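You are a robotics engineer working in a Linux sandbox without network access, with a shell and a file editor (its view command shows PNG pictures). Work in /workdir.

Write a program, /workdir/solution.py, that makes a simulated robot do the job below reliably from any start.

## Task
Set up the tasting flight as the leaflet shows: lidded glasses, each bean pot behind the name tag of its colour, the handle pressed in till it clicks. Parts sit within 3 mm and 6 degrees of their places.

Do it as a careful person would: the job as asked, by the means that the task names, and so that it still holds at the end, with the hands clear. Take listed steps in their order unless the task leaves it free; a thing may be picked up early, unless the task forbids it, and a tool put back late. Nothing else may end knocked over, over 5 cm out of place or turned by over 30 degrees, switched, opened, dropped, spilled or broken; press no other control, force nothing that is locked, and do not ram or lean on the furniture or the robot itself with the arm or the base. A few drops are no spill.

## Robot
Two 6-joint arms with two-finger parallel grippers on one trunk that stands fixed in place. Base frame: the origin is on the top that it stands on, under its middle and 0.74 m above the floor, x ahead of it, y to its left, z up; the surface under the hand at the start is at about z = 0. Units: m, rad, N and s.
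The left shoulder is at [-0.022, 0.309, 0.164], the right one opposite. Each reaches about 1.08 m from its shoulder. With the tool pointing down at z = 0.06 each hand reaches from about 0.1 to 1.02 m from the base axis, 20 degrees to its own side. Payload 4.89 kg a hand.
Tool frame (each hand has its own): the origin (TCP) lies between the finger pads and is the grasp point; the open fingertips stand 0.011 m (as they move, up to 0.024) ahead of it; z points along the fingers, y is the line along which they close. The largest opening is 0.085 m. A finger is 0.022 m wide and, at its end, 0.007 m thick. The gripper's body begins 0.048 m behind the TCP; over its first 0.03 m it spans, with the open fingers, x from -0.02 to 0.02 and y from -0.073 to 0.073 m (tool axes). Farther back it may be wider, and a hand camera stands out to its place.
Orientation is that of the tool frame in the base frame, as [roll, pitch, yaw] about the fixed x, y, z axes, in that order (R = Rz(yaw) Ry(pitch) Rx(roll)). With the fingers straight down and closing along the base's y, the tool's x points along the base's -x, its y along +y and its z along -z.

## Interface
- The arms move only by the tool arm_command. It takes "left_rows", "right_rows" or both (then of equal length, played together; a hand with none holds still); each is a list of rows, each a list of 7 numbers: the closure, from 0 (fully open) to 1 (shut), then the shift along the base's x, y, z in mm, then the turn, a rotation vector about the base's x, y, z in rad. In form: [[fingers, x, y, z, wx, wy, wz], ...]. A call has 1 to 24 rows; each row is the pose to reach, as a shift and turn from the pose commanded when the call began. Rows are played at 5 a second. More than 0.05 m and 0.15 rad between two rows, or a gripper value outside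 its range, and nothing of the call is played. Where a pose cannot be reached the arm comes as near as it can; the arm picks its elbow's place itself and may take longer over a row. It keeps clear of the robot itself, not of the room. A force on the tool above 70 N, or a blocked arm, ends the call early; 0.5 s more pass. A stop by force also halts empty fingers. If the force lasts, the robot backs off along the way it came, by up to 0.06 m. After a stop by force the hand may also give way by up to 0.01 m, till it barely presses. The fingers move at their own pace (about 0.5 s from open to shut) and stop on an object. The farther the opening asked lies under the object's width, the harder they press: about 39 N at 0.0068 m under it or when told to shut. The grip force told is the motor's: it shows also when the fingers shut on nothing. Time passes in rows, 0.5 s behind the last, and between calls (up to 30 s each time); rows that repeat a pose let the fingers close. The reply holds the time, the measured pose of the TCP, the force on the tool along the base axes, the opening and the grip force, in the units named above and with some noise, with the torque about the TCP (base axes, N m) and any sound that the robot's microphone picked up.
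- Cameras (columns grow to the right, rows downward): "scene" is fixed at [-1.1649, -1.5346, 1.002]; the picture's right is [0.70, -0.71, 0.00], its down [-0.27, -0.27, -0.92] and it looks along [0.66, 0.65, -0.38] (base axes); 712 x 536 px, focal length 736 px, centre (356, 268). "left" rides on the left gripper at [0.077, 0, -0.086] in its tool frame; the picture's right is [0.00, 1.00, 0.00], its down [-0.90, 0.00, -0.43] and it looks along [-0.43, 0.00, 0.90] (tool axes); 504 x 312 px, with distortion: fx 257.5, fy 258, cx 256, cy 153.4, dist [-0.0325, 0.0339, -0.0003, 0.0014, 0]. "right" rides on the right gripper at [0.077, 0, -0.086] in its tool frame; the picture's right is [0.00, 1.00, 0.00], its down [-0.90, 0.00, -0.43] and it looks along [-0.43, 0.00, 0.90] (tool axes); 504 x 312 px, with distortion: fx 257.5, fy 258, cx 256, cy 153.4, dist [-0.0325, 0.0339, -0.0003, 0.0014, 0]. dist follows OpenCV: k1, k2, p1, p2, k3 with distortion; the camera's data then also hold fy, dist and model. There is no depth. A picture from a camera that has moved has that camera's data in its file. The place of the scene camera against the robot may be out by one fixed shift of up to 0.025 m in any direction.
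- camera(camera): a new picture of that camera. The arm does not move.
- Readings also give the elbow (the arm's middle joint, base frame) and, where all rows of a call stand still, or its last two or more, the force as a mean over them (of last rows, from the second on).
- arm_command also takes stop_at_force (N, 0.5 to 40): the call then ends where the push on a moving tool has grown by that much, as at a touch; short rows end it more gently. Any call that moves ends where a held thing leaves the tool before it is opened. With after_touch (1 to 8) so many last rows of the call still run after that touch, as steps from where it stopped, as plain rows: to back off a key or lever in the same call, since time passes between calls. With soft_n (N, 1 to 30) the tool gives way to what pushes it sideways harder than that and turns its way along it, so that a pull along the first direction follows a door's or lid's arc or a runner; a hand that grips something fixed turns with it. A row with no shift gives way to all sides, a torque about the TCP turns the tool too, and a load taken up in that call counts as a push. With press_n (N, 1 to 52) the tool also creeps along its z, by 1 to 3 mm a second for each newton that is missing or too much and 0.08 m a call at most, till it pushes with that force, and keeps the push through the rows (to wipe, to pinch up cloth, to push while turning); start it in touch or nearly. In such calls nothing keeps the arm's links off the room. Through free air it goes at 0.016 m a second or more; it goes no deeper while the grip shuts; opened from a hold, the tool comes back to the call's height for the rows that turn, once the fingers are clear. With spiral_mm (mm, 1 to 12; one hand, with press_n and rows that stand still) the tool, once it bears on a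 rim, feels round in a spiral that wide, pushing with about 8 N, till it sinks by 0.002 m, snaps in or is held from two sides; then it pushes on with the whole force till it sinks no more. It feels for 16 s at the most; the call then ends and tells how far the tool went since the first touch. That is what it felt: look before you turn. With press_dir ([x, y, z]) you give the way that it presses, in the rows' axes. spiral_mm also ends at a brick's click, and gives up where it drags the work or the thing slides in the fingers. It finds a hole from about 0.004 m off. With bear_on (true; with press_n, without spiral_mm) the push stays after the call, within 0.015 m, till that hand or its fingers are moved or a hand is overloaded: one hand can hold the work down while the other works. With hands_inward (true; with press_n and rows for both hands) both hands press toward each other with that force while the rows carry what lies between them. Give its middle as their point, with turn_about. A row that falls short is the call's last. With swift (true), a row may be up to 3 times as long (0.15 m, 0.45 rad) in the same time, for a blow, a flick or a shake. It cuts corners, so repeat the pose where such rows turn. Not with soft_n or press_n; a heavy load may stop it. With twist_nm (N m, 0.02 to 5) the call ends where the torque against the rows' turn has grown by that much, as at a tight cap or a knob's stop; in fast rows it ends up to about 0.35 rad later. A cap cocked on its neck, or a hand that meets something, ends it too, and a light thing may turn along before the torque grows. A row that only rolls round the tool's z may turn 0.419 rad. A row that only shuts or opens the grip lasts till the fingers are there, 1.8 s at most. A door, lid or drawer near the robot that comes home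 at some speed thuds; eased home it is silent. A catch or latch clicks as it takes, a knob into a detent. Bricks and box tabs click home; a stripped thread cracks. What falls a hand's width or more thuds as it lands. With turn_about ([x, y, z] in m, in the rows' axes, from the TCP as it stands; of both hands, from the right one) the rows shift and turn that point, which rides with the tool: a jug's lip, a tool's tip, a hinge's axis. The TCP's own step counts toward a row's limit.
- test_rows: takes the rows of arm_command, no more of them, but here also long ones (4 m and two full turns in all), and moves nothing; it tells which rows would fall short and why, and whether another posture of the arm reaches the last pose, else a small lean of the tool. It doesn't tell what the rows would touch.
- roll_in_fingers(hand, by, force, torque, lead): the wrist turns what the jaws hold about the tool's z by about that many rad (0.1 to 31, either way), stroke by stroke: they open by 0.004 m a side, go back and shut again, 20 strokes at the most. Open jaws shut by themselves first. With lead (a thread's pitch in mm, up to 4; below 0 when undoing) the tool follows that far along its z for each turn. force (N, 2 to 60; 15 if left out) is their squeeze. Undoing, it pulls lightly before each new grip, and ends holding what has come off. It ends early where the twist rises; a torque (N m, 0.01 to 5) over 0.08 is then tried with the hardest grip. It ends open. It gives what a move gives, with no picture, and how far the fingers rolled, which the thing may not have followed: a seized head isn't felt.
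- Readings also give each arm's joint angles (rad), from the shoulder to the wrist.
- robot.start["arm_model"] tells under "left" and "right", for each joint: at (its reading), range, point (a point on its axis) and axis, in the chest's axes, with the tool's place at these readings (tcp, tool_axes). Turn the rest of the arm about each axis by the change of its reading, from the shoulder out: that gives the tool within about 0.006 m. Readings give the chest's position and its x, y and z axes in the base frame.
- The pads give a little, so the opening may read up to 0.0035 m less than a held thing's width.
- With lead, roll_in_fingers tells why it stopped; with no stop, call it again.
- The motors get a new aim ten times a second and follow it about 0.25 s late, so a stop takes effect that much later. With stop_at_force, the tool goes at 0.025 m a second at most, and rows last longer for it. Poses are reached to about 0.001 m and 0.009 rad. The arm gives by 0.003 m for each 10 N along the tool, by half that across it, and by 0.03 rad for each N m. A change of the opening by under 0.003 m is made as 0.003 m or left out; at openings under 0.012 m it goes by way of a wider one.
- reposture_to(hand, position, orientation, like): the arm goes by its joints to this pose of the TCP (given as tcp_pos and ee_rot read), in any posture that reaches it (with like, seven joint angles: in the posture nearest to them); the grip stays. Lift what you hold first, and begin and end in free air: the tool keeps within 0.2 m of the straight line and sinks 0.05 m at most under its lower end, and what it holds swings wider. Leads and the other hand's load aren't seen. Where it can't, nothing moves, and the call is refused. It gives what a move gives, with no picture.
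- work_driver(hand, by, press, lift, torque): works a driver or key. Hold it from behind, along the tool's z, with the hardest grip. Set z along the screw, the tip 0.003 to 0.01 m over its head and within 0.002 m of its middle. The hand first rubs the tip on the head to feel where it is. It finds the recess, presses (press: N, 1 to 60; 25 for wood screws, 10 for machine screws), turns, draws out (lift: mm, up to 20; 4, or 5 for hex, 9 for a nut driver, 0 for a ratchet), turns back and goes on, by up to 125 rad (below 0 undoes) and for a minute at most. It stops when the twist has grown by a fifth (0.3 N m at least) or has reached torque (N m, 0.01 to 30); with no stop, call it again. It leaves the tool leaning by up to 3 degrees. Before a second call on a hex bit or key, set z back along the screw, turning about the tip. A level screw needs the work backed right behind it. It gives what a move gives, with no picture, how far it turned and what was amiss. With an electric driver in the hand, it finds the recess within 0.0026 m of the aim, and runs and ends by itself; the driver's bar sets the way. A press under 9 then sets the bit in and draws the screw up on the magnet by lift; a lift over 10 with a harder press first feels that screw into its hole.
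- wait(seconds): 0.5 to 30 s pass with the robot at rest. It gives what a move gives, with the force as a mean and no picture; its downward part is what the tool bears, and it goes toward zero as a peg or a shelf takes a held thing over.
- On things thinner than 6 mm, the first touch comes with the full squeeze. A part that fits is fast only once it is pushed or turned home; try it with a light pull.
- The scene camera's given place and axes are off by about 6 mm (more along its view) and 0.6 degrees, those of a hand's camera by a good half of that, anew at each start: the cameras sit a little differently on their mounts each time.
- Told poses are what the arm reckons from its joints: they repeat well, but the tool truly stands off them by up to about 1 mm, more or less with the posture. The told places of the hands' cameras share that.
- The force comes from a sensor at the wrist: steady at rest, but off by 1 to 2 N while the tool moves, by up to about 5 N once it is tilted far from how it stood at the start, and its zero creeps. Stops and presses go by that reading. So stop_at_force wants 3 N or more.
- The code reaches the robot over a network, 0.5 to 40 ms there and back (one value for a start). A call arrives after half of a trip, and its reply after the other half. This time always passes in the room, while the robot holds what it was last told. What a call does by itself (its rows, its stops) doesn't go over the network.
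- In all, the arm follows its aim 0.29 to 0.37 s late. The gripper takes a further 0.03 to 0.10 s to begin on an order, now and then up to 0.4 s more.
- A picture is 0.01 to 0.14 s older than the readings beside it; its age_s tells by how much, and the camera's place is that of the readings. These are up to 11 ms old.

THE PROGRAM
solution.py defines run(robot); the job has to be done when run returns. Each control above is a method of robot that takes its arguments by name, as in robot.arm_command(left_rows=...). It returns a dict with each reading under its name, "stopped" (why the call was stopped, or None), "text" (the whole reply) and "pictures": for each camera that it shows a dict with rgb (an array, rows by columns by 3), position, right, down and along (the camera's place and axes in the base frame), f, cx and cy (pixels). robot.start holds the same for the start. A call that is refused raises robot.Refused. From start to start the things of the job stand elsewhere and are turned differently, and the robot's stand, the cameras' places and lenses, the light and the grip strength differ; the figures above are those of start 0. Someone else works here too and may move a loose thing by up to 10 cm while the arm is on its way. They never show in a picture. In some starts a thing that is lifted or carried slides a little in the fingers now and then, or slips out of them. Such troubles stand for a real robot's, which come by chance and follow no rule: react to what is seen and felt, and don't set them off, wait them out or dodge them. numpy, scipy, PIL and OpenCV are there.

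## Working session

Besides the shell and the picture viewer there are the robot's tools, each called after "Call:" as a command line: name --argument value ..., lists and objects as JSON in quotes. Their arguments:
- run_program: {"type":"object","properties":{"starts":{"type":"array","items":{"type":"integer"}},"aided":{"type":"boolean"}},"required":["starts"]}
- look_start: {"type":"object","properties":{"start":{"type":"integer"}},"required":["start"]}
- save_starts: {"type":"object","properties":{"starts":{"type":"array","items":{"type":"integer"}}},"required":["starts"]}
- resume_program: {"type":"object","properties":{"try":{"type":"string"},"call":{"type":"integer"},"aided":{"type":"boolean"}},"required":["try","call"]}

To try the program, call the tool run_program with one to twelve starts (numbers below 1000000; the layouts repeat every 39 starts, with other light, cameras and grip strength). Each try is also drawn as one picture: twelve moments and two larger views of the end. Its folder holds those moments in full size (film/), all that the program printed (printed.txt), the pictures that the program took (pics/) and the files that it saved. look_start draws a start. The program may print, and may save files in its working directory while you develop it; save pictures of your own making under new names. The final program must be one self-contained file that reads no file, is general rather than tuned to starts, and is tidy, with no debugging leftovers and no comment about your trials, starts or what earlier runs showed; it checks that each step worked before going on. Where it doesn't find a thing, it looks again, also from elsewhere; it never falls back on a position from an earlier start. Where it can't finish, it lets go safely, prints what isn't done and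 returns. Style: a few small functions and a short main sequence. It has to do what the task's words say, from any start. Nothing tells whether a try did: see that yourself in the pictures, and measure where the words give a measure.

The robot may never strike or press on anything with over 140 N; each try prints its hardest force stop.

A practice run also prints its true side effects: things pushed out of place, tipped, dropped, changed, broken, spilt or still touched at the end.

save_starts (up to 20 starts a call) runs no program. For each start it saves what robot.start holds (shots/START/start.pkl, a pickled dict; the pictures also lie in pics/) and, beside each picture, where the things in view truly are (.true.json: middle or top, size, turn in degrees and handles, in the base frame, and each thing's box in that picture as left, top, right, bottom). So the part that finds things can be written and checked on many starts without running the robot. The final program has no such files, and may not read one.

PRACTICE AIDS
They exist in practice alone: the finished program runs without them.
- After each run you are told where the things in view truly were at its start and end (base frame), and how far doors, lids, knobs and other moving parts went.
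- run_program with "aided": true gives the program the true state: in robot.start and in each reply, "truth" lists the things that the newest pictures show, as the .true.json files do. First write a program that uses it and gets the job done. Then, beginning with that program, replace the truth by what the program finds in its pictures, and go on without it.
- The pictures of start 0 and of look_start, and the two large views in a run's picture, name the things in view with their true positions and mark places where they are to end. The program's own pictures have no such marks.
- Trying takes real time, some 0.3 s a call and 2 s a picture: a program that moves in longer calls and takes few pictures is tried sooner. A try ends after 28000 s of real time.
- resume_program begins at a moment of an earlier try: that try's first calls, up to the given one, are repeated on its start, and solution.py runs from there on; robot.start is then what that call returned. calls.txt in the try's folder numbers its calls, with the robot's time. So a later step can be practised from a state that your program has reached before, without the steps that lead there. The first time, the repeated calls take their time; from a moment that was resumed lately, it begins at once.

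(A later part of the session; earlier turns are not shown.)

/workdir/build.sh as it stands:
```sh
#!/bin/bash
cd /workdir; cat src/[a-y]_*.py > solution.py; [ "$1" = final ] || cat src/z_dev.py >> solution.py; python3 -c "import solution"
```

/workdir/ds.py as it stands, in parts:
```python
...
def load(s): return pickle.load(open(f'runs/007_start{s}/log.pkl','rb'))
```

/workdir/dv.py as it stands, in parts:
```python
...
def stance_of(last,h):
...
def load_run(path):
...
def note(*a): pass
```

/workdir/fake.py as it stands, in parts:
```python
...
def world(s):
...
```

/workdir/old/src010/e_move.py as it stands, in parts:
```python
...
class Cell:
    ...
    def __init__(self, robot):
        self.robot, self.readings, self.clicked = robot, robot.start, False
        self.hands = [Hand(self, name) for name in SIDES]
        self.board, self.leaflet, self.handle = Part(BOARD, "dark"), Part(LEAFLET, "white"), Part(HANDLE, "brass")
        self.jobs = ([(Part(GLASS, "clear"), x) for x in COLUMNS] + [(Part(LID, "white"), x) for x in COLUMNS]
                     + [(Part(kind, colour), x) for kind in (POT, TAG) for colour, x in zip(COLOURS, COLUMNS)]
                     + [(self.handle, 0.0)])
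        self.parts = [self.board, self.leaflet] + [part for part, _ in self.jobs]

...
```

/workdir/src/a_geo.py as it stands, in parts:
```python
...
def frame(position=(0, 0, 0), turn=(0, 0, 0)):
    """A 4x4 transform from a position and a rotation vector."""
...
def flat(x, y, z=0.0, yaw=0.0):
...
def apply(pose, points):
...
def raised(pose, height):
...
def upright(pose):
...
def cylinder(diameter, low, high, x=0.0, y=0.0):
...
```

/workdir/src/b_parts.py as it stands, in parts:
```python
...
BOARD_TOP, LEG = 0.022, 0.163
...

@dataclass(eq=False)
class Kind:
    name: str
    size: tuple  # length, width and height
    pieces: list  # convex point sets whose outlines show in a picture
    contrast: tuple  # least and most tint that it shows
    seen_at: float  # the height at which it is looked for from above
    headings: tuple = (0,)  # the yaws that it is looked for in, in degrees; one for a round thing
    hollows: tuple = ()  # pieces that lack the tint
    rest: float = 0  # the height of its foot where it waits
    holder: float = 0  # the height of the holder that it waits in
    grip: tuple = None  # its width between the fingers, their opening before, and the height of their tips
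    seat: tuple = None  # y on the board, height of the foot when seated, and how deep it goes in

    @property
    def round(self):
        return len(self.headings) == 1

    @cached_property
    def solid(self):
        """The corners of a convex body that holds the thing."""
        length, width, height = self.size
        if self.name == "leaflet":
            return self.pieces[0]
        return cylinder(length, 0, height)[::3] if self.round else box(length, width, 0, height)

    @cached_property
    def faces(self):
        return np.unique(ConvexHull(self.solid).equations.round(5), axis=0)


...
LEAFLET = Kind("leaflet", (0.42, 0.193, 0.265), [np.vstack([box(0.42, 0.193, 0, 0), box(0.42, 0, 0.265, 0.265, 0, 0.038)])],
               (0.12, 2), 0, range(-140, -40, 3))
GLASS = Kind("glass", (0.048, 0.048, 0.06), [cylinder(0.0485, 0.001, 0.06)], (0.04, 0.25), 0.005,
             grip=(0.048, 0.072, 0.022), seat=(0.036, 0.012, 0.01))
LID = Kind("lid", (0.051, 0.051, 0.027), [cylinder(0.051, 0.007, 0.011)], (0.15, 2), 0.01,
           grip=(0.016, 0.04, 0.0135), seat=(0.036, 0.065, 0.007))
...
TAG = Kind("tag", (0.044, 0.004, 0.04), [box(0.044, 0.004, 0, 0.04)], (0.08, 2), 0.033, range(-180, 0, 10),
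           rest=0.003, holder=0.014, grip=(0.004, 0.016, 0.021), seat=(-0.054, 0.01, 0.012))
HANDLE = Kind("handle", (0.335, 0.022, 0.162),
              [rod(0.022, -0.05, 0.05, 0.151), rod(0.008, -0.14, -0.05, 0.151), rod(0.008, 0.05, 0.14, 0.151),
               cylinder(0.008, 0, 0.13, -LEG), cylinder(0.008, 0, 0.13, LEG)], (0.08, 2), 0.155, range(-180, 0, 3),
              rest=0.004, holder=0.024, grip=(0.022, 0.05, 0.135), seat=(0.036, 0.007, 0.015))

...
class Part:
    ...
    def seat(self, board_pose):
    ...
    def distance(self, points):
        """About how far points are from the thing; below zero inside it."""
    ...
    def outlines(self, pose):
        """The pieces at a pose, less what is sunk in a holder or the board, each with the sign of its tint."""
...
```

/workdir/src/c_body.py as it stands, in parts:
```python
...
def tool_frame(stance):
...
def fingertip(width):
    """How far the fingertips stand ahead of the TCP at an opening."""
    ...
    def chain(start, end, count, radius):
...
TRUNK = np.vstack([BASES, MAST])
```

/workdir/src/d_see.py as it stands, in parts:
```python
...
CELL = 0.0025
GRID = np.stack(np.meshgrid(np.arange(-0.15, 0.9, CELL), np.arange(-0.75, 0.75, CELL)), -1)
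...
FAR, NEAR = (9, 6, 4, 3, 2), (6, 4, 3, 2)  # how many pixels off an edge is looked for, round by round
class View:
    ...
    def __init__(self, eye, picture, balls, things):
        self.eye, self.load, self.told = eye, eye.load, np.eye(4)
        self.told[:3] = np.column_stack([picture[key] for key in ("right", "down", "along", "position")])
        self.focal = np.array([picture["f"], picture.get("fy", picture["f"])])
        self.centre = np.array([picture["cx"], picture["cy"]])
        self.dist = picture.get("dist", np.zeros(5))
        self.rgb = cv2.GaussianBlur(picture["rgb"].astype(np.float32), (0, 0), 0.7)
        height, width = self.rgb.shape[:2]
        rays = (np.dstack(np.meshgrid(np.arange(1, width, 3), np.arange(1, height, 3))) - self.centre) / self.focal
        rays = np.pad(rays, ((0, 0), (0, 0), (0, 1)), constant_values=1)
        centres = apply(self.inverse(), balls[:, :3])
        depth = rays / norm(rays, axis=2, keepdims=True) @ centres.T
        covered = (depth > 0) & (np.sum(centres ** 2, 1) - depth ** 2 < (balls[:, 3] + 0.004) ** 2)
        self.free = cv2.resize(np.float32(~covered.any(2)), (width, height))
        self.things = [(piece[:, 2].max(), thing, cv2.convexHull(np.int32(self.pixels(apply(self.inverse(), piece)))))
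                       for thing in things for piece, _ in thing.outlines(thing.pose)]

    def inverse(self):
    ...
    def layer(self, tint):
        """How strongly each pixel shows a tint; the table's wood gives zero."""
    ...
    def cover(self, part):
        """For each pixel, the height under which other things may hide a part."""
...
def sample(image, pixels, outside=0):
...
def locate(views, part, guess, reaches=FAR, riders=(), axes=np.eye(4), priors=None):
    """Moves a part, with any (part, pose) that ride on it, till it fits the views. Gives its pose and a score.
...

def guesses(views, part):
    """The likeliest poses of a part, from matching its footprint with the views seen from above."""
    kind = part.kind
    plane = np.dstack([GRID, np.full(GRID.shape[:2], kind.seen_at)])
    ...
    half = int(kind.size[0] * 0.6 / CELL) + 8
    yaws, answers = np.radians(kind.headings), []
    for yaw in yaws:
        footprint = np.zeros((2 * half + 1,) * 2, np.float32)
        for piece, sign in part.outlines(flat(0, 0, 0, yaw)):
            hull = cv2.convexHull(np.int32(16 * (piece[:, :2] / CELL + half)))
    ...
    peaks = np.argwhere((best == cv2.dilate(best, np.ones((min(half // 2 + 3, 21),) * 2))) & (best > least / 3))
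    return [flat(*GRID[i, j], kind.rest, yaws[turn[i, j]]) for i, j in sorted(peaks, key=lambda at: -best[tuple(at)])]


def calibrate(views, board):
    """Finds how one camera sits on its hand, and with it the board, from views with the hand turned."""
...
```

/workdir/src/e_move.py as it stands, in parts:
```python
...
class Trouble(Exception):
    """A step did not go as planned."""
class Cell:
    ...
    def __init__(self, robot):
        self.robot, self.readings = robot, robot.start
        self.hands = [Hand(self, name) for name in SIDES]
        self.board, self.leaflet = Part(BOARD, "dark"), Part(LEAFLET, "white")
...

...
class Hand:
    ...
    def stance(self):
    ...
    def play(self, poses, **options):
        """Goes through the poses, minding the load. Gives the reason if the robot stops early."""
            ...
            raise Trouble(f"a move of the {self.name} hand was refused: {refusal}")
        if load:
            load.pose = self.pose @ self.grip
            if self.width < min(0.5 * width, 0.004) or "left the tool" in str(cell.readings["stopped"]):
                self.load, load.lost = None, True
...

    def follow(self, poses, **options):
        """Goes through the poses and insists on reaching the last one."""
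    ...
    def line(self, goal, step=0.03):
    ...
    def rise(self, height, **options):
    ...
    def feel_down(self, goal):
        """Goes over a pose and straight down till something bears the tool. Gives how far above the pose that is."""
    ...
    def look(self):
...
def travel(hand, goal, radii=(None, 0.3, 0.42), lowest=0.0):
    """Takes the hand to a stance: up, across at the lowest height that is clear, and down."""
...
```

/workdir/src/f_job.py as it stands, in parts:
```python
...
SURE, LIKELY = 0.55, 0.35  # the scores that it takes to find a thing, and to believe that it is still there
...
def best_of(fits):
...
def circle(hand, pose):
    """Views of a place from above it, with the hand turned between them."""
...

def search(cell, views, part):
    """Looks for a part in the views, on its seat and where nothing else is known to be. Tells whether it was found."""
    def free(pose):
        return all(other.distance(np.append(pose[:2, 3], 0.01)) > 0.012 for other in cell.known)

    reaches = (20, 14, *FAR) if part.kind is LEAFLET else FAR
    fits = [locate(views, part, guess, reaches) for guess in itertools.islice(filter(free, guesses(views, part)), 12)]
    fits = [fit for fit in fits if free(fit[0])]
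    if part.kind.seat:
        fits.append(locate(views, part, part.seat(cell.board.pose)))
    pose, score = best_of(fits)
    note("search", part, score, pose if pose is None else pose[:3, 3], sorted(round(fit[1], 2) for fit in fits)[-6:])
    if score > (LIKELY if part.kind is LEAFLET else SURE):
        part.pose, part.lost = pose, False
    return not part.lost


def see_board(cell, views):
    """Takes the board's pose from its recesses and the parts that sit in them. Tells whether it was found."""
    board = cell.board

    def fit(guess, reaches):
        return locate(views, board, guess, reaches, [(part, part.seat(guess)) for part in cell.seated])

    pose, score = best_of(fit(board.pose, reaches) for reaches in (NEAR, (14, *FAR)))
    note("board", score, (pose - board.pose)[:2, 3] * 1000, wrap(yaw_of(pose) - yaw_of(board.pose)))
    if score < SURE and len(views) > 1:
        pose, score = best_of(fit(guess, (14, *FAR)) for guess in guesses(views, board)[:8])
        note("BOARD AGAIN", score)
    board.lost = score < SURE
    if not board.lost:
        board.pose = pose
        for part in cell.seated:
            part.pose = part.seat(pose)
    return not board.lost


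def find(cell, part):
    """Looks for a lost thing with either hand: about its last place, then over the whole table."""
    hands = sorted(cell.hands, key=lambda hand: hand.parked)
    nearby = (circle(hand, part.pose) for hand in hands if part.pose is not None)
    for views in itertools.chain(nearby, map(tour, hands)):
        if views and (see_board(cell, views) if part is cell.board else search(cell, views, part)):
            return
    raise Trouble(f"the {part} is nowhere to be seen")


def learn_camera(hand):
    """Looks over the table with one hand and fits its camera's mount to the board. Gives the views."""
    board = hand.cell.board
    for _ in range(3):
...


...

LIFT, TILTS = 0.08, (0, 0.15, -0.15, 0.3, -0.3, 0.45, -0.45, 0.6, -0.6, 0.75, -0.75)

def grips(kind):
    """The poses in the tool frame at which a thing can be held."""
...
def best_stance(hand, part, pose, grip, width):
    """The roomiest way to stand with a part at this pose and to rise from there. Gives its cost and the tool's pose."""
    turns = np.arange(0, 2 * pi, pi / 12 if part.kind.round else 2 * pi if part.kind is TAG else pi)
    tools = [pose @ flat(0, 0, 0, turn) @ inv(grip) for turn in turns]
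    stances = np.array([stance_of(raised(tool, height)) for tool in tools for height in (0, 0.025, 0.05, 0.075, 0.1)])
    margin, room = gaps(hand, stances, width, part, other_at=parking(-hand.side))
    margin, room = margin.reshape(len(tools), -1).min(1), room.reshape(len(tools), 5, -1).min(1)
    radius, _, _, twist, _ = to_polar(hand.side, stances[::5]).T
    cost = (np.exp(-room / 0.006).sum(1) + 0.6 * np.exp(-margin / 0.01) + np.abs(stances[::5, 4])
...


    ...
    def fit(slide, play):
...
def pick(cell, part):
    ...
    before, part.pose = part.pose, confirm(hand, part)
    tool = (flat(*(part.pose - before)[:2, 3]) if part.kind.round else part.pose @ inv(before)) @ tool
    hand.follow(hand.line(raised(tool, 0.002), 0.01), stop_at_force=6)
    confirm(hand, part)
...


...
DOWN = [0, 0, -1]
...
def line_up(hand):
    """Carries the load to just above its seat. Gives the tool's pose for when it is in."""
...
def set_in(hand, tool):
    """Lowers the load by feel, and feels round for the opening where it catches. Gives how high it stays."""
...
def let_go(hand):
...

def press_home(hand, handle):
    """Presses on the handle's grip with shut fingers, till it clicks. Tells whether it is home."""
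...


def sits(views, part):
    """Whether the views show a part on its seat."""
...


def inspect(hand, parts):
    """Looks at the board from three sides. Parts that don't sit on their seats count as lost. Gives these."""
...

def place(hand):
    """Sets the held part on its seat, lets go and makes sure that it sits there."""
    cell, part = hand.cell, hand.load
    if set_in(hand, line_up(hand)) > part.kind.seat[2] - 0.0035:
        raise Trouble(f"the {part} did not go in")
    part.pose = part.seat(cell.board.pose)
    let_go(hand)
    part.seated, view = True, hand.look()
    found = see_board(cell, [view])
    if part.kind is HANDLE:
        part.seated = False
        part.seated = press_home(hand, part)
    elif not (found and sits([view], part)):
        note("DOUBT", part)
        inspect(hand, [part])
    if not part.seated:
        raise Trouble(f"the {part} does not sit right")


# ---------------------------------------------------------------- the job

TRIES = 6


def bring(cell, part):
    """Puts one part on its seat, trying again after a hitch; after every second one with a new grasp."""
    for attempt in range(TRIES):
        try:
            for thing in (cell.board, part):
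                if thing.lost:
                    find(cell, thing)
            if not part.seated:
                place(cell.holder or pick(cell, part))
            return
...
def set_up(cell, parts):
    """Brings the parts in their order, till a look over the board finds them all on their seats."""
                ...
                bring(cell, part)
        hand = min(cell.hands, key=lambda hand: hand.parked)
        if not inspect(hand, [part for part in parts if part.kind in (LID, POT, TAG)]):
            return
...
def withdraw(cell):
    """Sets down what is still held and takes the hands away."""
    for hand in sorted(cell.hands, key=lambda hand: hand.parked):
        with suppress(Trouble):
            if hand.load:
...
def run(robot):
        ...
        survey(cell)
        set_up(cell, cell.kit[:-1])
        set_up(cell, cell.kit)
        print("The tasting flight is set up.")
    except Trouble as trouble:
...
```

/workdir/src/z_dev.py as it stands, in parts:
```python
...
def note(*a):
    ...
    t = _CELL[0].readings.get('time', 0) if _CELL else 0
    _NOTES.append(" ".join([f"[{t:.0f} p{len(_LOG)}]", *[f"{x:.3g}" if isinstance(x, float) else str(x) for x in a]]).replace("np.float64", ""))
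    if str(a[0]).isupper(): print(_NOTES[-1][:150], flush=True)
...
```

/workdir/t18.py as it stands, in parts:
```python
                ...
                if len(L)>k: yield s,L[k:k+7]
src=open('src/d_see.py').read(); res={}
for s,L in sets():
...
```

View /workdir/v/ly.png

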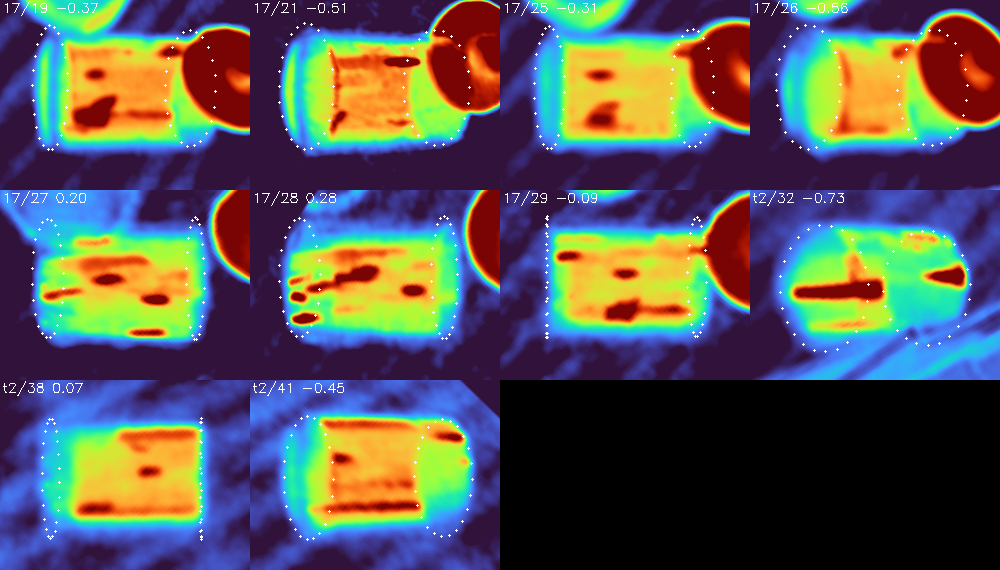

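```bash
cd /workdir && python3 - <<'E'
p='src/b_parts.py'; s=open(p).read()
s=s.replace('''    @cached_property
    def solid(self):''','''    @property
    def middle(self):
        return flat(0, 0, self.size[2] / 2)

    @property
    def lying(self):
        """Its pose on its side, with its middle over the origin."""
        return frame((0, 0, self.size[1] / 2), (pi / 2, 0, 0)) @ inv(self.middle)

    @cached_property
    def solid(self):''')
open(p,'w').write(s)

p='src/e_move.py'; s=open(p).read()
s=s.replace('''        self.robot, self.readings = robot, robot.start
''','''        self.robot, self.readings, self.clicked = robot, robot.start, False
''')
s=s.replace('''        if load:
            load.pose = self.pose @ self.grip
''','''        cell.clicked |= any(sound in str(cell.readings.get("heard")) for sound in ("snap", "click"))
        if load:
            load.pose = self.pose @ self.grip
''')
s=s.replace('''    @property
    def holder(self):''','''    @property
    def ready(self):
        """The hands, the one that is over the table first."""
        return sorted(self.hands, key=lambda hand: hand.parked)

    @property
    def holder(self):''')
open(p,'w').write(s)

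p='src/f_job.py'; s=open(p).read()
a=s.index('def search'); b=s.index('def see_board')
s=s[:a]+'''def search(cell, views, part):
    """Looks for a part where nothing else is known to be. Tells whether it was found.

    A part that has gone astray may also be on the board or in its seat, and a glass may lie on its side.
    """
    kind, astray = part.kind, part.pose is not None and part.kind.seat

    def gap(thing, pose):
        return thing.distance(np.append((pose @ kind.middle)[:2, 3], 0.01))

    def free(pose):
        return all(gap(thing, pose) > 0.012 for thing in cell.known if not (astray and thing is cell.board))

    spots = list(itertools.islice(filter(free, guesses(views, part)), 12))
    if astray:
        spots = [raised(spot, BOARD_TOP - kind.rest) if gap(cell.board, spot) < 0 else spot for spot in spots]
        spots += [spot @ flat(0, 0, 0, yaw) @ kind.lying for spot in spots[:8] for yaw in np.arange(6) * pi / 6 if kind is GLASS]
    fits = [locate(views, part, spot, (20, 14, *FAR) if kind is LEAFLET else FAR) for spot in spots]
    fits = [fit for fit in fits if free(fit[0])] + [locate(views, part, part.seat(cell.board.pose)) for _ in range(bool(astray))]
    pose, score = best_of(fits)
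    note("search", part, score, pose if pose is None else (pose @ kind.middle)[:3, 3], sorted(round(fit[1], 2) for fit in fits)[-6:])
    if score > (LIKELY if kind is LEAFLET else SURE):
        part.pose, part.lost = pose, False
    return not part.lost


def tell_ends(views, glass):
    """Finds which way round a glass lies: its thick foot shows less tint than its mouth."""
    def tint_at_foot(pose):
        points = apply(pose, np.vstack([cylinder(size, 0.005, 0.005) for size in (0.01, 0.02, 0.03)]))
        values = []
        for view in views:
            pixels = view.pixels(apply(view.inverse(), points))[None]
            values += list(sample(view.layer(glass.tint), pixels)[sample(view.cover(glass), pixels, 9) == 0])
        note("end", pose[:3, 3], len(values), np.percentile(values or [0], (20, 35, 50)))
        return np.percentile(values or [0.2], 35)

    pose, _ = locate(views, glass, glass.pose)
    glass.pose = min(pose, pose @ frame((0, 0, GLASS.size[2]), (0, pi, 0)), key=tint_at_foot)


'''+s[b:]
a=s.index('def find('); b=s.index('def learn_camera')
s=s[:a]+'''def find(cell, part):
    """Looks for a lost thing with either hand: about its last place, then over the whole table."""
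    hands = cell.ready
    nearby = (circle(hand, part.pose) for hand in hands if part.pose is not None)
    for views in itertools.chain(nearby, map(tour, hands)):
        if views and (see_board(cell, views) if part is cell.board else search(cell, views, part)):
            if not upright(part.pose):
                tell_ends(circle(views[0].eye, part.pose @ part.kind.middle) or views, part)
            return
    raise Trouble(f"the {part} is nowhere to be seen")


'''+s[b:]
s=s.replace('''0.6, -0.6, 0.75, -0.75)''','''0.6, -0.6, 0.75, -0.75, 0.9, -0.9, 1.05, -1.05)''')
s=s.replace('''    tools = [pose @ flat(0, 0, 0, turn) @ inv(grip) for turn in turns]
''','''    tools = [pose @ flat(0, 0, 0, turn) @ inv(grip) for turn in turns]
    tools = [tool for tool in tools if abs(tool[2, 1]) < 0.1 and tool[2, 2] < -0.45]
    if not tools:
        return np.inf, None
''')
s=s.replace('''    tool = (flat(*(part.pose - before)[:2, 3]) if part.kind.round else part.pose @ inv(before)) @ tool
''','''    tool = part.pose @ inv(before) @ tool
''')
a=s.index('def press_home'); b=s.index('def sits')
s=s[:a]+s[b:]
a=s.index('def place('); b=s.index('# ---------------------------------------------------------------- the job')
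s=s[:a]+'''def place(hand):
    """Sets the held part on its seat, lets go and makes sure that it sits there."""
    cell, part = hand.cell, hand.load
    cell.clicked = False
    if set_in(hand, line_up(hand)) > part.kind.seat[2] - 0.0035:
        raise Trouble(f"the {part} did not go in")
    part.pose = part.seat(cell.board.pose)
    let_go(hand)
    part.seated, view = True, hand.look()
    if not (see_board(cell, [view]) and sits([view], part)):
        note("DOUBT", part)
        if inspect(hand, [part]):
            raise Trouble(f"the {part} does not sit right")


def press_home(hand, handle):
    """Presses on the handle's grip with shut fingers, till it has clicked."""
    top = tool_frame([*apply(handle.pose, (0, 0, HANDLE.size[2] + fingertip(0))), hand.stance[3], 0])
    hand.opening = 0
    travel(hand, stance_of(raised(top, 0.05)))
    hand.follow(hand.line(raised(top, 0.02), 0.01), stop_at_force=6)
    for _ in range(3):
        if hand.feel_down(top) < 0.004:
            hand.play([hand.pose] * 12, press_n=52, press_dir=DOWN)
            note("PRESSED", hand.cell.readings.get("heard"), (hand.pose - top)[:3, 3] * 1000, hand.cell.readings[f"{hand.name}_ft_force"])
        hand.rise(0.035)
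        if hand.cell.clicked:
            return hand.rise(0.04)
    handle.seated = False
    raise Trouble("the handle does not click home")


'''+s[b:]
s=s.replace('''        hand = min(cell.hands, key=lambda hand: hand.parked)
        if not inspect(hand, [''','''        if not inspect(cell.ready[0], [''')
s=s.replace('''    for hand in sorted(cell.hands, key=lambda hand: hand.parked):
        with suppress''','''    for hand in cell.ready:
        with suppress''')
s=s.replace('''        set_up(cell, cell.kit[:-1])
        set_up(cell, cell.kit)
''','''        *parts, handle = cell.kit
        set_up(cell, parts)
        bring(cell, handle)
        press_home(cell.ready[0], handle)
        set_up(cell, parts)
''')
open(p,'w').write(s)
E
./build.sh; cat > t34.py <<'E'
from dv import *
import dv
dv.note=lambda *a: print(*[round(x,2) if isinstance(x,float) else x for x in a])
class C: pass
for run,groups,k in (('011_start17',((17,18,19),(20,21,22),(23,24,25,26),(27,28,29,30),(31,32,33)),2),('010_start2',((32,33,34),(35,36,37),(38,39,40),(41,42,43)),None)):
    V=load_run('runs/'+run)
    for g in groups:
        W=[V[i] for i in g]; P=W[0].P; c=C(); c.board=P[0]; c.known=[p for p in P if not p.lost]
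        part=[p for p in P[2:6] if p.lost][0]; part.pose=np.eye(4); t=time.time()
        if search(c,W,part) and not upright(part.pose): tell_ends(W,part); print('  foot',part.pose[:3,3])
        part.lost=True; print(g,round(time.time()-t,1))
E
python3 t34.py 2>&1 | sed 's/np.float64//g'
```

```text
search glass 0.51 [0.3357 0.2675 0.024 ] [(0.42), (0.42), (0.45), (0.47), (0.5), (0.51)]
(17, 18, 19) 1.1
search glass 0.47 [0.3758 0.1542 0.03  ] [(0.4), (0.41), (0.41), (0.42), (0.43), (0.47)]
(20, 21, 22) 1.0
search glass 0.46 [ 0.7334 -0.3695  0.024 ] [(0.43), (0.43), (0.45), (0.45), (0.46), (0.46)]
(23, 24, 25, 26) 1.3
search glass 0.44 [ 0.7335 -0.2013  0.024 ] [(0.36), (0.38), (0.39), (0.41), (0.43), (0.44)]
(27, 28, 29, 30) 1.3
search glass 0.69 [0.3817 0.1556 0.024 ] [(0.44), (0.45), (0.48), (0.48), (0.68), (0.69)]
end [0.3605 0.1344 0.024 ] 411 [0.1797 0.2101 0.2275]
end [0.4029 0.1768 0.024 ] 85 [0.1915 0.2    0.2052]
  foot [0.4029 0.1768 0.024 ]
(31, 32, 33) 1.0
search glass 0.61 [0.229 0.426 0.024] [(0.47), (0.48), (0.48), (0.49), (0.49), (0.61)]
end [0.2094 0.4036 0.024 ] 209 [0.2176 0.2348 0.2487]
end [0.2493 0.4484 0.024 ] 32 [0.1803 0.1814 0.1858]
  foot [0.2493 0.4484 0.024 ]
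(32, 33, 34) 1.0
search glass 0.46 [0.6372 0.0514 0.024 ] [(0.38), (0.39), (0.42), (0.45), (0.46), (0.46)]
(35, 36, 37) 1.2
search glass 0.46 [ 0.9014 -0.0005  0.024 ] [(0.41), (0.41), (0.42), (0.44), (0.45), (0.46)]
(38, 39, 40) 1.0
search glass 0.5 [0.0003 0.1751 0.024 ] [(0.43), (0.43), (0.43), (0.45), (0.48), (0.5)]
(41, 42, 43) 1.0
```

```bash
cd /workdir && python3 - <<'E'
p='src/b_parts.py'; s=open(p).read()
a=s.index('''    @property
    def lying'''); b=s.index('''    @cached_property
    def solid''')
s=s[:a]+s[b:]
s=s.replace('''    rest: float = 0  # the height of its foot where it waits
''','''    rest: tuple = ((0, 0, 0), (0, 0, 0))  # its shift and turn from the spot on the table where it waits
''')
s=s.replace("rest=0.003,","rest=((0, 0, 0.003),),").replace("rest=0.004,","rest=((0, 0, 0.004),),")
s=s.replace('''LID = Kind(''','''TIPPED = Kind("glass", GLASS.size, GLASS.pieces, (0.12, 0.45), 0.024, range(0, 180, 20), rest=((0, 0.03, 0.024), (pi / 2, 0, 0)))
LID = Kind(''')
open(p,'w').write(s)
p='src/d_see.py'; s=open(p).read()
s=s.replace('''    yaws, answers = np.radians(kind.headings), []
    for yaw in yaws:
''','''    postures, answers = [flat(0, 0, 0, yaw) @ frame(*kind.rest) for yaw in np.radians(kind.headings)], []
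    for posture in postures:
''').replace("part.outlines(flat(0, 0, 0, yaw))","part.outlines(posture)").replace("flat(*GRID[i, j], kind.rest, yaws[turn[i, j]])","flat(*GRID[i, j]) @ postures[turn[i, j]]")
open(p,'w').write(s)
p='src/f_job.py'; s=open(p).read()
a=s.index('def search'); b=s.index('def see_board')
s=s[:a]+'''def sightings(cell, views, part, astray):
    """Fits of a part where nothing else is known to be: on the table and, if it has gone astray, on the board."""
    def gap(thing, pose):
        return thing.distance(np.append((pose @ part.kind.middle)[:2, 3], 0.01))

    def free(pose):
        return all(gap(thing, pose) > 0.012 for thing in cell.known if not (astray and thing is cell.board))

    for spot in itertools.islice(filter(free, guesses(views, part)), 12):
        spot = raised(spot, BOARD_TOP * (gap(cell.board, spot) < 0))
        pose, score = locate(views, part, spot, (20, 14, *FAR) if part.kind is LEAFLET else FAR)
        if free(pose):
            yield pose, score


def search(cell, views, part):
    """Looks for a part in the views, also in its seat and, if it is a glass, on its side. Tells whether it was found."""
    astray = part.pose is not None
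    fits = list(sightings(cell, views, part, astray))
    if astray:
        fits.append(locate(views, part, part.seat(cell.board.pose)))
    if astray and part.kind is GLASS:
        fits += sightings(cell, views, Part(TIPPED, part.tint), astray)
    pose, score = best_of(fits)
    note("search", part, score, pose if pose is None else (pose @ part.kind.middle)[:3, 3], sorted(round(fit[1], 2) for fit in fits)[-6:])
    if score > (LIKELY if part.kind is LEAFLET else SURE):
        part.pose, part.lost = pose, False
    return not part.lost


def tell_ends(views, glass):
    """Finds which way round a glass lies: its thick foot looks paler than its wall."""
    def tint_near_end(view, pose):
        sight = apply(inv(pose), view.told[:3, 3])
        level = 0.0045 + 0.024 * abs(sight[2]) / norm(sight[:2])
        patch = [(x, 0, level + z) for x in np.linspace(-0.01, 0.01, 11) for z in (-0.002, 0, 0.002)]
        pixels = view.pixels(apply(view.inverse() @ pose, patch))[None]
        hidden = sample(view.cover(glass), pixels, 9).any()
        return np.nan if hidden else np.percentile(sample(view.layer(glass.tint), pixels), 30)

    pose, _ = locate(views, Part(TIPPED, glass.tint), glass.pose)
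    flipped = pose @ frame((0, 0, GLASS.size[2]), (0, pi, 0))
    note("ends", pose[:3, 3], np.array([(tint_near_end(view, pose), tint_near_end(view, flipped)) for view in views]).T)
    glass.pose = flipped if np.nansum([tint_near_end(view, pose) - tint_near_end(view, flipped) for view in views]) > 0 else pose


'''+s[b:]
s=s.replace("tell_ends(circle(views[0].eye, part.pose @ part.kind.middle) or views, part)","tell_ends(views + circle(views[0].eye, part.pose @ part.kind.middle), part)")
open(p,'w').write(s)
E
sed -i 's/p.pose=flat(\*t\[.centre.\]\[:2\],p.kind.rest,/p.pose=flat(*t["centre"][:2],p.kind.rest[0][2],/' fake.py; ./build.sh; python3 t34.py 2>&1 | sed 's/np.float64//g'
```

```text
search glass 0.51 [0.3779 0.1604 0.024 ] [(0.28), (0.3), (0.3), (0.32), (0.41), (0.51)]
(17, 18, 19) 0.6
search glass 0.47 [0.3758 0.1542 0.03  ] [(0.29), (0.31), (0.34), (0.39), (0.43), (0.47)]
(20, 21, 22) 0.6
search glass 0.46 [ 0.0097 -0.2147  0.03  ] [(0.33), (0.34), (0.34), (0.39), (0.41), (0.46)]
(23, 24, 25, 26) 0.7
search glass 0.51 [0.3782 0.1594 0.024 ] [(0.37), (0.38), (0.42), (0.45), (0.49), (0.51)]
(27, 28, 29, 30) 0.8
search glass 0.48 [0.3752 0.1546 0.03  ] [(0.27), (0.32), (0.35), (0.4), (0.41), (0.48)]
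(31, 32, 33) 0.6
search glass 0.52 [ 0.5133 -0.1833  0.024 ] [(0.38), (0.4), (0.41), (0.42), (0.42), (0.52)]
(32, 33, 34) 0.6
search glass 0.41 [0.6952 0.047  0.024 ] [(0.31), (0.32), (0.32), (0.36), (0.4), (0.41)]
(35, 36, 37) 0.6
search glass 0.59 [0.2263 0.4328 0.024 ] [(0.38), (0.44), (0.44), (0.53), (0.59), (0.59)]
ends [0.2071 0.4098 0.024 ] [[0.1581    nan    nan]
 [0.279     nan    nan]]
  foot [0.2071 0.4098 0.024 ]
(38, 39, 40) 0.6
search glass 0.64 [0.2322 0.4276 0.024 ] [(0.4), (0.43), (0.45), (0.48), (0.58), (0.64)]
ends [0.2129 0.4046 0.024 ] [[0.3279    nan    nan]
 [0.3209    nan    nan]]
  foot [0.2515 0.4506 0.024 ]
(41, 42, 43) 0.6
```

```bash
cd /workdir && cat > t35.py <<'E'
from fake import *
import collections
rng=np.random.default_rng(0); C=collections.Counter()
def can(cell,part,gs):
    for g in gs:
        for h in cell.hands:
            if best_stance(h,part,part.pose,g,0.072)[0]<np.inf: return round(stance_of(inv(g))[4],2)
G=[g for g in grips(GLASS)]
V=[inv(tool_frame([0,0,0.03,0,t])@frame((0,0,0.008-fingertip(.048)))) for t in (1.57,-1.57,1.3,-1.3,1.85,-1.85)]
for s in range(0,39,2):
    cell=world(s)
    for k in range(4):
        part=cell.kit[k]
        if part.pose is None: continue
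        src=part.pose; seat=part.seat(cell.board.pose)
        for _ in range(3):
            for _ in range(200):
                c=src[:2,3]+(seat-src)[:2,3]*rng.uniform(0,1)+rng.normal(0,.05,2)
                part.pose=flat(*c,0,rng.uniform(0,2*pi))@frame(*TIPPED.rest); P=apply(part.pose,GLASS.solid)
                if all(o.distance(P).min()>0 for o in cell.known if o is not part) and (norm(P[:,None]-TRUNK[:,:3],axis=2)-TRUNK[:,3]).min()>0: break
            r=can(cell,part,G); C[r if r is not None else ('vertical' if can(cell,part,V) else 'none')]+=1
        part.pose=seat
print(C)
E
time python3 t35.py | sed 's/np.float64//g'
```

```text
Counter({(-0.6): 67, 'none': 59, 'vertical': 47, (1.05): 18, (-1.05): 16, (0.9): 12, (0.75): 9, (-0.9): 6, (-0.75): 6})
real	0m11.023s
user	0m10.584s
sys	0m0.130s
```

```bash
cd /workdir && cat > t35.py <<'E'
from fake import *
import collections
rng=np.random.default_rng(0); C=collections.Counter()
def can(cell,part,gs,w):
    for g in gs:
        for h in cell.hands:
            if best_stance(h,part,part.pose,g,w)[0]<np.inf: return True
def mk(ts,z=0.03,back=0.008): return [inv(tool_frame([0,0,z,0,t])@frame((0,0,back-fingertip(.048)))) for t0 in ts for t in (t0,-t0)]
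G=mk((.6,.75,.9,1.05),.035)
V=mk((1.57,1.3,1.85,2.1,2.35))
V2=mk((1.57,1.3,1.85,2.1,2.35),.018)+mk((1.57,1.3,1.85,2.1,2.35),.042)
EW=[inv(frame((0,0,.03),(pi/2*s,0,0))@frame((0,0,0.0-fingertip(.06)))) for s in (1,-1)]
for s in range(0,39,2):
    cell=world(s)
    for k in range(4):
        part=cell.kit[k]
        if part.pose is None: continue
        src=part.pose; seat=part.seat(cell.board.pose)
        for _ in range(3):
            for _ in range(200):
                c=src[:2,3]+(seat-src)[:2,3]*rng.uniform(0,1)+rng.normal(0,.05,2)
                part.pose=flat(*c,0,rng.uniform(0,2*pi))@frame(*TIPPED.rest); P=apply(part.pose,GLASS.solid)
                if all(o.distance(P).min()>0 for o in cell.known if o is not part) and (norm(P[:,None]-TRUNK[:,:3],axis=2)-TRUNK[:,3]).min()>0: break
            for name,gs,w in (('direct',G,.06),('vert',V,.06),('vert2',V2,.06),('end',EW,.075),('none',None,0)):
                if gs is None or can(cell,part,gs,w): C[name]+=1; break
            if name=='none': print(s,c.round(2),sorted((round(o.distance(P).min()*1000),o.kind.name) for o in cell.known if o is not part)[:2],end='; ')
        part.pose=seat
print(C)
E
time python3 t35.py | sed 's/np.float64//g'
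```

```text
10 [0.22 0.18] [(2, 'glass'), (9, 'board')]; 12 [0.1  0.01] [(48, 'board'), (125, 'glass')]; Counter({'direct': 144, 'vert': 56, 'end': 33, 'vert2': 5, 'none': 2})
real	0m13.255s
user	0m13.120s
sys	0m0.127s
```

```bash
cd /workdir && python3 - <<'E'
p='src/b_parts.py'; s=open(p).read()
s=s.replace('''    rest: tuple = ((0, 0, 0), (0, 0, 0))  # its shift and turn from the spot on the table where it waits
''','''    rest: float = 0  # the height of its foot where it waits
''')
s=s.replace("rest=((0, 0, 0.003),),","rest=0.003,").replace("rest=((0, 0, 0.004),),","rest=0.004,")
s=s.replace('''TIPPED = Kind("glass", GLASS.size, GLASS.pieces, (0.12, 0.45), 0.024, range(0, 180, 20), rest=((0, 0.03, 0.024), (pi / 2, 0, 0)))
''','')
s=s.replace('''

@dataclass(eq=False)
class Part:''','''
# A glass on its side: how it shows from above, its pose with its middle over the origin, and the layers of its tint.
TIPPED = Kind("glass", GLASS.size, GLASS.pieces, (0.12, 0.45), 0.024)
LYING = frame((0, 0.03, 0.024), (pi / 2, 0, 0))
LAYERS = ((cylinder(0.048, 0, 0.06), 0.14), (cylinder(0.043, 0.01, 0.06), 0.15), (cylinder(0.043, 0.06, 0.06), -0.11))


@dataclass(eq=False)
class Part:''')
open(p,'w').write(s)
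p='src/d_see.py'; s=open(p).read()
s=s.replace('''    postures, answers = [flat(0, 0, 0, yaw) @ frame(*kind.rest) for yaw in np.radians(kind.headings)], []
    for posture in postures:
        footprint = np.zeros((2 * half + 1,) * 2, np.float32)
        for piece, sign in part.outlines(posture):
            hull = cv2.convexHull(np.int32(16 * (piece[:, :2] / CELL + half)))
            footprint += cv2.fillConvexPoly(np.zeros_like(footprint), hull, sign, shift=4)
''','''    yaws, answers = np.radians(kind.headings), []
    for yaw in yaws:
        footprint = painted(part.outlines(flat(0, 0, 0, yaw)), CELL, half)
''').replace("flat(*GRID[i, j]) @ postures[turn[i, j]]","flat(*GRID[i, j], kind.rest, yaws[turn[i, j]])")
s=s.replace('''def guesses(''','''def painted(pieces, cell, half):
    """The sum of the pieces' weights over a square of cells about the origin, seen from above."""
    blank = np.zeros((2 * half + 1,) * 2, np.float32)
    return sum(cv2.fillConvexPoly(blank.copy(), cv2.convexHull(np.int32(16 * (piece[:, :2] / cell + half))), weight, shift=4)
               for piece, weight in pieces)


def guesses(''')
s=s.replace('''def calibrate(''','''def match_tipped(views, glass, spot):
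    """Fits a glass on its side near a spot to the tint in the views; its thick foot is pale. Gives its pose and a score."""
    middle, steps = spot @ flat(0, 0, LYING[2, 3]), np.arange(-70, 71) / 1000
    patch = apply(middle, np.dstack([*np.meshgrid(steps, steps), np.zeros((141, 141))]))
    yaws, errors, worth = np.radians(range(0, 360, 5)), 0, 20
    for view in views:
        pixels, eye = view.pixels(apply(view.inverse(), patch)), apply(inv(middle), view.told[:3, 3])
        free = np.float32(sample(view.cover(glass), pixels, 9) < middle[2, 3])
        tint = free * sample(view.layer(glass.tint), pixels).clip(0, 0.33)
        layers = [[(apply(inv(middle) @ spot @ flat(0, 0, 0, yaw) @ LYING, piece) - eye, weight) for piece, weight in LAYERS] for yaw in yaws]
        models = [cv2.GaussianBlur(painted([(eye - rays * eye[2] / rays[:, 2:], weight) for rays, weight in layer], 0.001, 50), (0, 0), 1.5)
                  for layer in layers]
        area = [cv2.dilate(np.float32(model > 0.02), np.ones((13, 13))) for model in models]
        cc = lambda a, b: cv2.matchTemplate(a, b, cv2.TM_CCORR)
        energy = np.array([cc(free, model ** 2) for model in models])
        errors = errors + energy + np.array([cc(tint ** 2, near) - 2 * cc(tint, model) for model, near in zip(models, area)])
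        worth = worth + energy
    scores = 1 - 5 * (errors + 2) / worth
    turn, row, column = np.unravel_index(np.argmax(scores), scores.shape)
    note("tipped", scores.max(), scores[(turn + 33 + np.arange(7)) % 72].max(), yaws[turn], worth[turn, row, column], apply(spot, (steps[column + 50], steps[row + 50], 0)))
    return spot @ flat(steps[column + 50], steps[row + 50], 0, yaws[turn]) @ LYING, scores.max()


def calibrate(''')
open(p,'w').write(s)
p='src/f_job.py'; s=open(p).read()
a=s.index('def sightings'); b=s.index('def see_board')
s=s[:a]+'''def search(cell, views, part):
    """Looks for a part where nothing else is known to be. Tells whether it was found.

    One that has gone astray may also be on the board or in its seat, and a glass may lie on its side.
    """
    astray = part.pose is not None

    def gap(thing, pose):
        return thing.distance(np.append((pose @ part.kind.middle)[:2, 3], 0.01))

    def free(pose):
        return all(gap(thing, pose) > 0.012 for thing in cell.known if not (astray and thing is cell.board))

    def spots(sought, count):
        likeliest = itertools.islice(filter(free, guesses(views, sought)), count)
        return [raised(spot, BOARD_TOP * (gap(cell.board, spot) < 0)) for spot in likeliest]

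    fits = [locate(views, part, spot, (20, 14, *FAR) if part.kind is LEAFLET else FAR) for spot in spots(part, 12)]
    if astray and part.kind is GLASS:
        fits += [match_tipped(views, part, spot) for spot in spots(Part(TIPPED, part.tint), 5)]
    fits = [fit for fit in fits if free(fit[0])]
    if astray:
        fits.append(locate(views, part, part.seat(cell.board.pose)))
    pose, score = best_of(fits)
    note("search", part, score, pose if pose is None else (pose @ part.kind.middle)[:3, 3], sorted(round(fit[1], 2) for fit in fits)[-6:])
    if score > (LIKELY if part.kind is LEAFLET else SURE):
        part.pose, part.lost = pose, False
    return not part.lost


'''+s[b:]
s=s.replace("tell_ends(views + circle(views[0].eye, part.pose @ part.kind.middle), part)",
"""spot = (part.pose @ inv(LYING))
                part.pose, _ = match_tipped(views + circle(views[0].eye, spot), part, spot)""")
open(p,'w').write(s)
E
sed -i 's/p.kind.rest\[0\]\[2\]/p.kind.rest/' fake.py; sed -i 's/if search(c,W,part) and not upright(part.pose): tell_ends(W,part); print.*/search(c,W,part)/' t34.py; sed -i 's/^dv.note=.*/dv.note=lambda *a: (a[0]!="tipped" or a[1]>-.5) and print(*[round(float(x),2) if isinstance(x,(float,np.float32)) else x for x in a])/' t34.py; ./build.sh; python3 t34.py 2>&1 | sed 's/np.float64//g;s/np.float32//g'
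```

```text
tipped 0.27 0.13 3.23 258.45 [ 0.838 -0.079  0.   ]
tipped -0.35 -0.37 2.18 264.71 [0.3795 0.1565 0.    ]
tipped 0.04 0.01 3.4 295.2 [ 0.83   -0.0725  0.    ]
tipped 0.41 0.06 0.09 114.04 [0.162  0.5155 0.    ]
tipped -0.49 -1.31 1.66 309.67 [-0.0125 -0.2205  0.    ]
search glass 0.41 [0.162  0.5155 0.024 ] [(0.27), (0.28), (0.3), (0.3), (0.32), (0.41)]
(17, 18, 19) 3.3
tipped -0.2 -0.31 2.36 356.58 [0.3805 0.1555 0.    ]
tipped 0.2 0.06 6.2 279.04 [0.8315 0.0525 0.    ]
tipped 0.09 0.0 6.2 301.53 [0.825 0.053 0.   ]
tipped -0.07 -0.09 3.32 312.68 [0.825 0.04  0.   ]
tipped 0.26 -0.06 5.32 104.4 [0.8275 0.181  0.    ]
search glass 0.47 [0.3758 0.1542 0.03  ] [(0.26), (0.27), (0.27), (0.29), (0.31), (0.47)]
(20, 21, 22) 3.3
tipped 0.44 0.0 4.63 218.92 [ 0.849  -0.3195  0.    ]
tipped -0.45 -0.48 3.84 452.42 [0.3725 0.1545 0.    ]
tipped -0.24 -0.54 5.93 248.3 [0.8345 0.0135 0.    ]
tipped 0.36 0.04 4.89 240.42 [ 0.8675 -0.323   0.    ]
search glass 0.46 [ 0.0097 -0.2147  0.03  ] [(0.22), (0.34), (0.34), (0.36), (0.44), (0.46)]
(23, 24, 25, 26) 4.2
tipped 0.6 -0.04 5.15 189.04 [0.8375 0.317  0.    ]
tipped 0.24 0.09 2.27 658.65 [0.378  0.1535 0.    ]
search glass 0.6 [0.8375 0.317  0.024 ] [(0.24), (0.26), (0.3), (0.34), (0.36), (0.6)]
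(27, 28, 29, 30) 4.3
tipped -0.19 -0.29 2.36 359.96 [0.38  0.156 0.   ]
tipped 0.42 0.34 6.2 248.93 [0.8325 0.05   0.    ]
tipped 0.26 -0.06 5.32 110.29 [0.83  0.181 0.   ]
tipped 0.42 -0.27 3.84 74.43 [ 0.3875 -0.465   0.    ]
tipped 0.16 -0.13 2.53 118.31 [ 0.2325 -0.51    0.    ]
search glass 0.48 [0.3752 0.1546 0.03  ] [(0.26), (0.27), (0.32), (0.42), (0.42), (0.48)]
(31, 32, 33) 3.3
tipped 0.69 0.53 2.36 242.89 [0.228 0.427 0.   ]
tipped -0.0 -0.03 0.0 373.35 [0.607 0.383 0.   ]
tipped 0.45 0.45 2.53 133.24 [ 0.505  -0.1985  0.    ]
search glass 0.69 [0.228 0.427 0.024] [(0.26), (0.27), (0.3), (0.41), (0.45), (0.69)]
(32, 33, 34) 3.3
tipped 0.3 -0.12 4.89 183.0 [ 0.8065 -0.359   0.    ]
search glass 0.36 [ 0.8067 -0.0366  0.03  ] [(0.26), (0.26), (0.3), (0.32), (0.32), (0.36)]
(35, 36, 37) 3.2
tipped 0.63 0.41 4.36 146.86 [0.8075 0.3495 0.    ]
tipped 0.65 0.52 2.44 302.67 [0.2305 0.4305 0.    ]
tipped -0.43 -0.54 6.2 493.17 [0.615  0.4285 0.    ]
search glass 0.65 [0.2305 0.4305 0.024 ] [(0.28), (0.34), (0.36), (0.38), (0.63), (0.65)]
(38, 39, 40) 3.3
tipped 0.62 0.4 6.2 184.35 [0.612  0.4295 0.    ]
tipped 0.59 0.56 4.71 309.52 [0.4765 0.6695 0.    ]
tipped 0.71 0.66 2.44 269.3 [0.2305 0.431  0.    ]
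tipped 0.61 0.55 4.63 306.81 [0.4775 0.6725 0.    ]
search glass 0.71 [0.2305 0.431  0.024 ] [(0.43), (0.48), (0.59), (0.61), (0.62), (0.71)]
(41, 42, 43) 3.3
```

```bash
cd /workdir && python3 - <<'E'
p='src/d_see.py'; s=open(p).read()
a=s.index('def match_tipped'); b=s.index('def calibrate')
s=s[:a]+'''def match_tipped(views, glass, spot):
    """Fits a glass on its side near a spot to the tint in the views; its thick foot is pale. Gives its pose and a score."""
    middle, steps = raised(spot, LYING[2, 3]), np.arange(-50, 51) / 1000
    patch = apply(middle, np.dstack([*np.meshgrid(steps, steps), np.zeros((101, 101))]))
    postures = [flat(0, 0, 0, yaw) @ LYING for yaw in np.radians(range(0, 360, 5))]
    likeness, seen = np.zeros((len(postures), 41, 41)), 0
    for view in views:
        pixels, eye = view.pixels(apply(view.inverse(), patch)), apply(inv(middle), view.told[:3, 3])
        free = np.float32(sample(view.cover(glass), pixels, 9) == 0)
        tint, share = sample(view.layer(glass.tint), pixels).clip(0, 0.33), free[20:-20, 20:-20].mean() ** 2
        for index, posture in enumerate(postures if share > 0.2 else ()):
            rays = [(apply(raised(posture, -LYING[2, 3]), piece) - eye, weight) for piece, weight in LAYERS]
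            model = cv2.blur(painted([(eye - ray * eye[2] / ray[:, 2:], weight) for ray, weight in rays], 0.001, 70), (5, 5))
            likeness[index] += share * np.nan_to_num(cv2.matchTemplate(model, tint, cv2.TM_CCOEFF_NORMED, mask=free)).clip(0, 1)
        seen += share * (share > 0.2)
    index, row, column = np.unravel_index(likeness.argmax(), likeness.shape)
    note("tipped", (likeness.max() / max(seen, 0.6)) ** 4, (likeness[(index + 33 + np.arange(7)) % 72].max() / max(seen, 0.6)) ** 4, index * 5, seen, apply(spot, (steps[70 - column], steps[70 - row], 0)))
    return spot @ flat(steps[70 - column], steps[70 - row]) @ postures[index], (likeness.max() / max(seen, 0.6)) ** 4


'''+s[b:]
open(p,'w').write(s)
E
sed -i 's/a\[1\]>-.5/a[1]>.25/' t34.py; ./build.sh; python3 t34.py 2>&1 | sed 's/np.float64//g;s/np.float32//g'
```

```text
tipped 0.36 0.36 195 0.63 [ 0.843 -0.067  0.   ]
tipped 0.89 0.88 125 0.74 [0.3795 0.1585 0.    ]
tipped 0.29 0.27 160 0.75 [ 0.83   -0.0675  0.    ]
search glass 0.89 [0.3795 0.1585 0.024 ] [(0.29), (0.3), (0.3), (0.32), (0.36), (0.89)]
(17, 18, 19) 1.7
tipped 0.83 0.79 135 0.89 [0.3815 0.1575 0.    ]
tipped 0.46 0.44 20 0.79 [0.825 0.043 0.   ]
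tipped 0.39 0.37 20 0.75 [0.825 0.036 0.   ]
search glass 0.83 [0.3815 0.1575 0.024 ] [(0.29), (0.31), (0.39), (0.46), (0.47), (0.83)]
(20, 21, 22) 1.7
tipped 0.85 0.83 135 1.47 [0.3815 0.1585 0.    ]
tipped 0.77 0.77 185 0.66 [0.8415 0.0425 0.    ]
search glass 0.85 [0.3815 0.1585 0.024 ] [(0.22), (0.34), (0.34), (0.46), (0.77), (0.85)]
(23, 24, 25, 26) 2.3
tipped 0.72 0.72 130 2.39 [0.381  0.1565 0.    ]
tipped 0.26 0.26 200 0.94 [0.7455 0.0565 0.    ]
search glass 0.72 [0.381  0.1565 0.024 ] [(0.26), (0.26), (0.3), (0.34), (0.36), (0.72)]
(27, 28, 29, 30) 2.1
tipped 0.8 0.77 135 0.93 [0.382 0.158 0.   ]
tipped 0.46 0.45 190 0.65 [0.8355 0.041  0.    ]
tipped 0.61 0.57 60 0.77 [ 0.2335 -0.47    0.    ]
search glass 0.8 [0.382 0.158 0.024] [(0.27), (0.32), (0.46), (0.48), (0.61), (0.8)]
(31, 32, 33) 1.8
search glass 0.41 [ 0.5228 -0.1792  0.03  ] [(0.23), (0.25), (0.26), (0.27), (0.3), (0.41)]
(32, 33, 34) 1.7
tipped 0.31 0.3 355 0.7 [0.5915 0.1355 0.    ]
tipped 0.37 0.37 70 0.74 [ 0.384 -0.64   0.   ]
search glass 0.37 [ 0.384 -0.64   0.024] [(0.26), (0.31), (0.32), (0.32), (0.36), (0.37)]
(35, 36, 37) 1.8
tipped 0.48 0.47 175 1.0 [0.5885 0.0825 0.    ]
tipped 0.77 0.69 140 1.0 [0.2315 0.4295 0.    ]
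search glass 0.77 [0.2315 0.4295 0.024 ] [(0.28), (0.34), (0.36), (0.38), (0.48), (0.77)]
(38, 39, 40) 1.8
tipped 0.32 0.31 355 0.47 [0.612  0.4285 0.    ]
tipped 0.79 0.77 80 0.78 [0.4725 0.6725 0.    ]
tipped 0.39 0.37 180 1.05 [0.5985 0.274  0.    ]
tipped 0.82 0.78 140 1.0 [0.2305 0.431  0.    ]
search glass 0.82 [0.2305 0.431  0.024 ] [(0.39), (0.4), (0.43), (0.48), (0.79), (0.82)]
(41, 42, 43) 2.1
```

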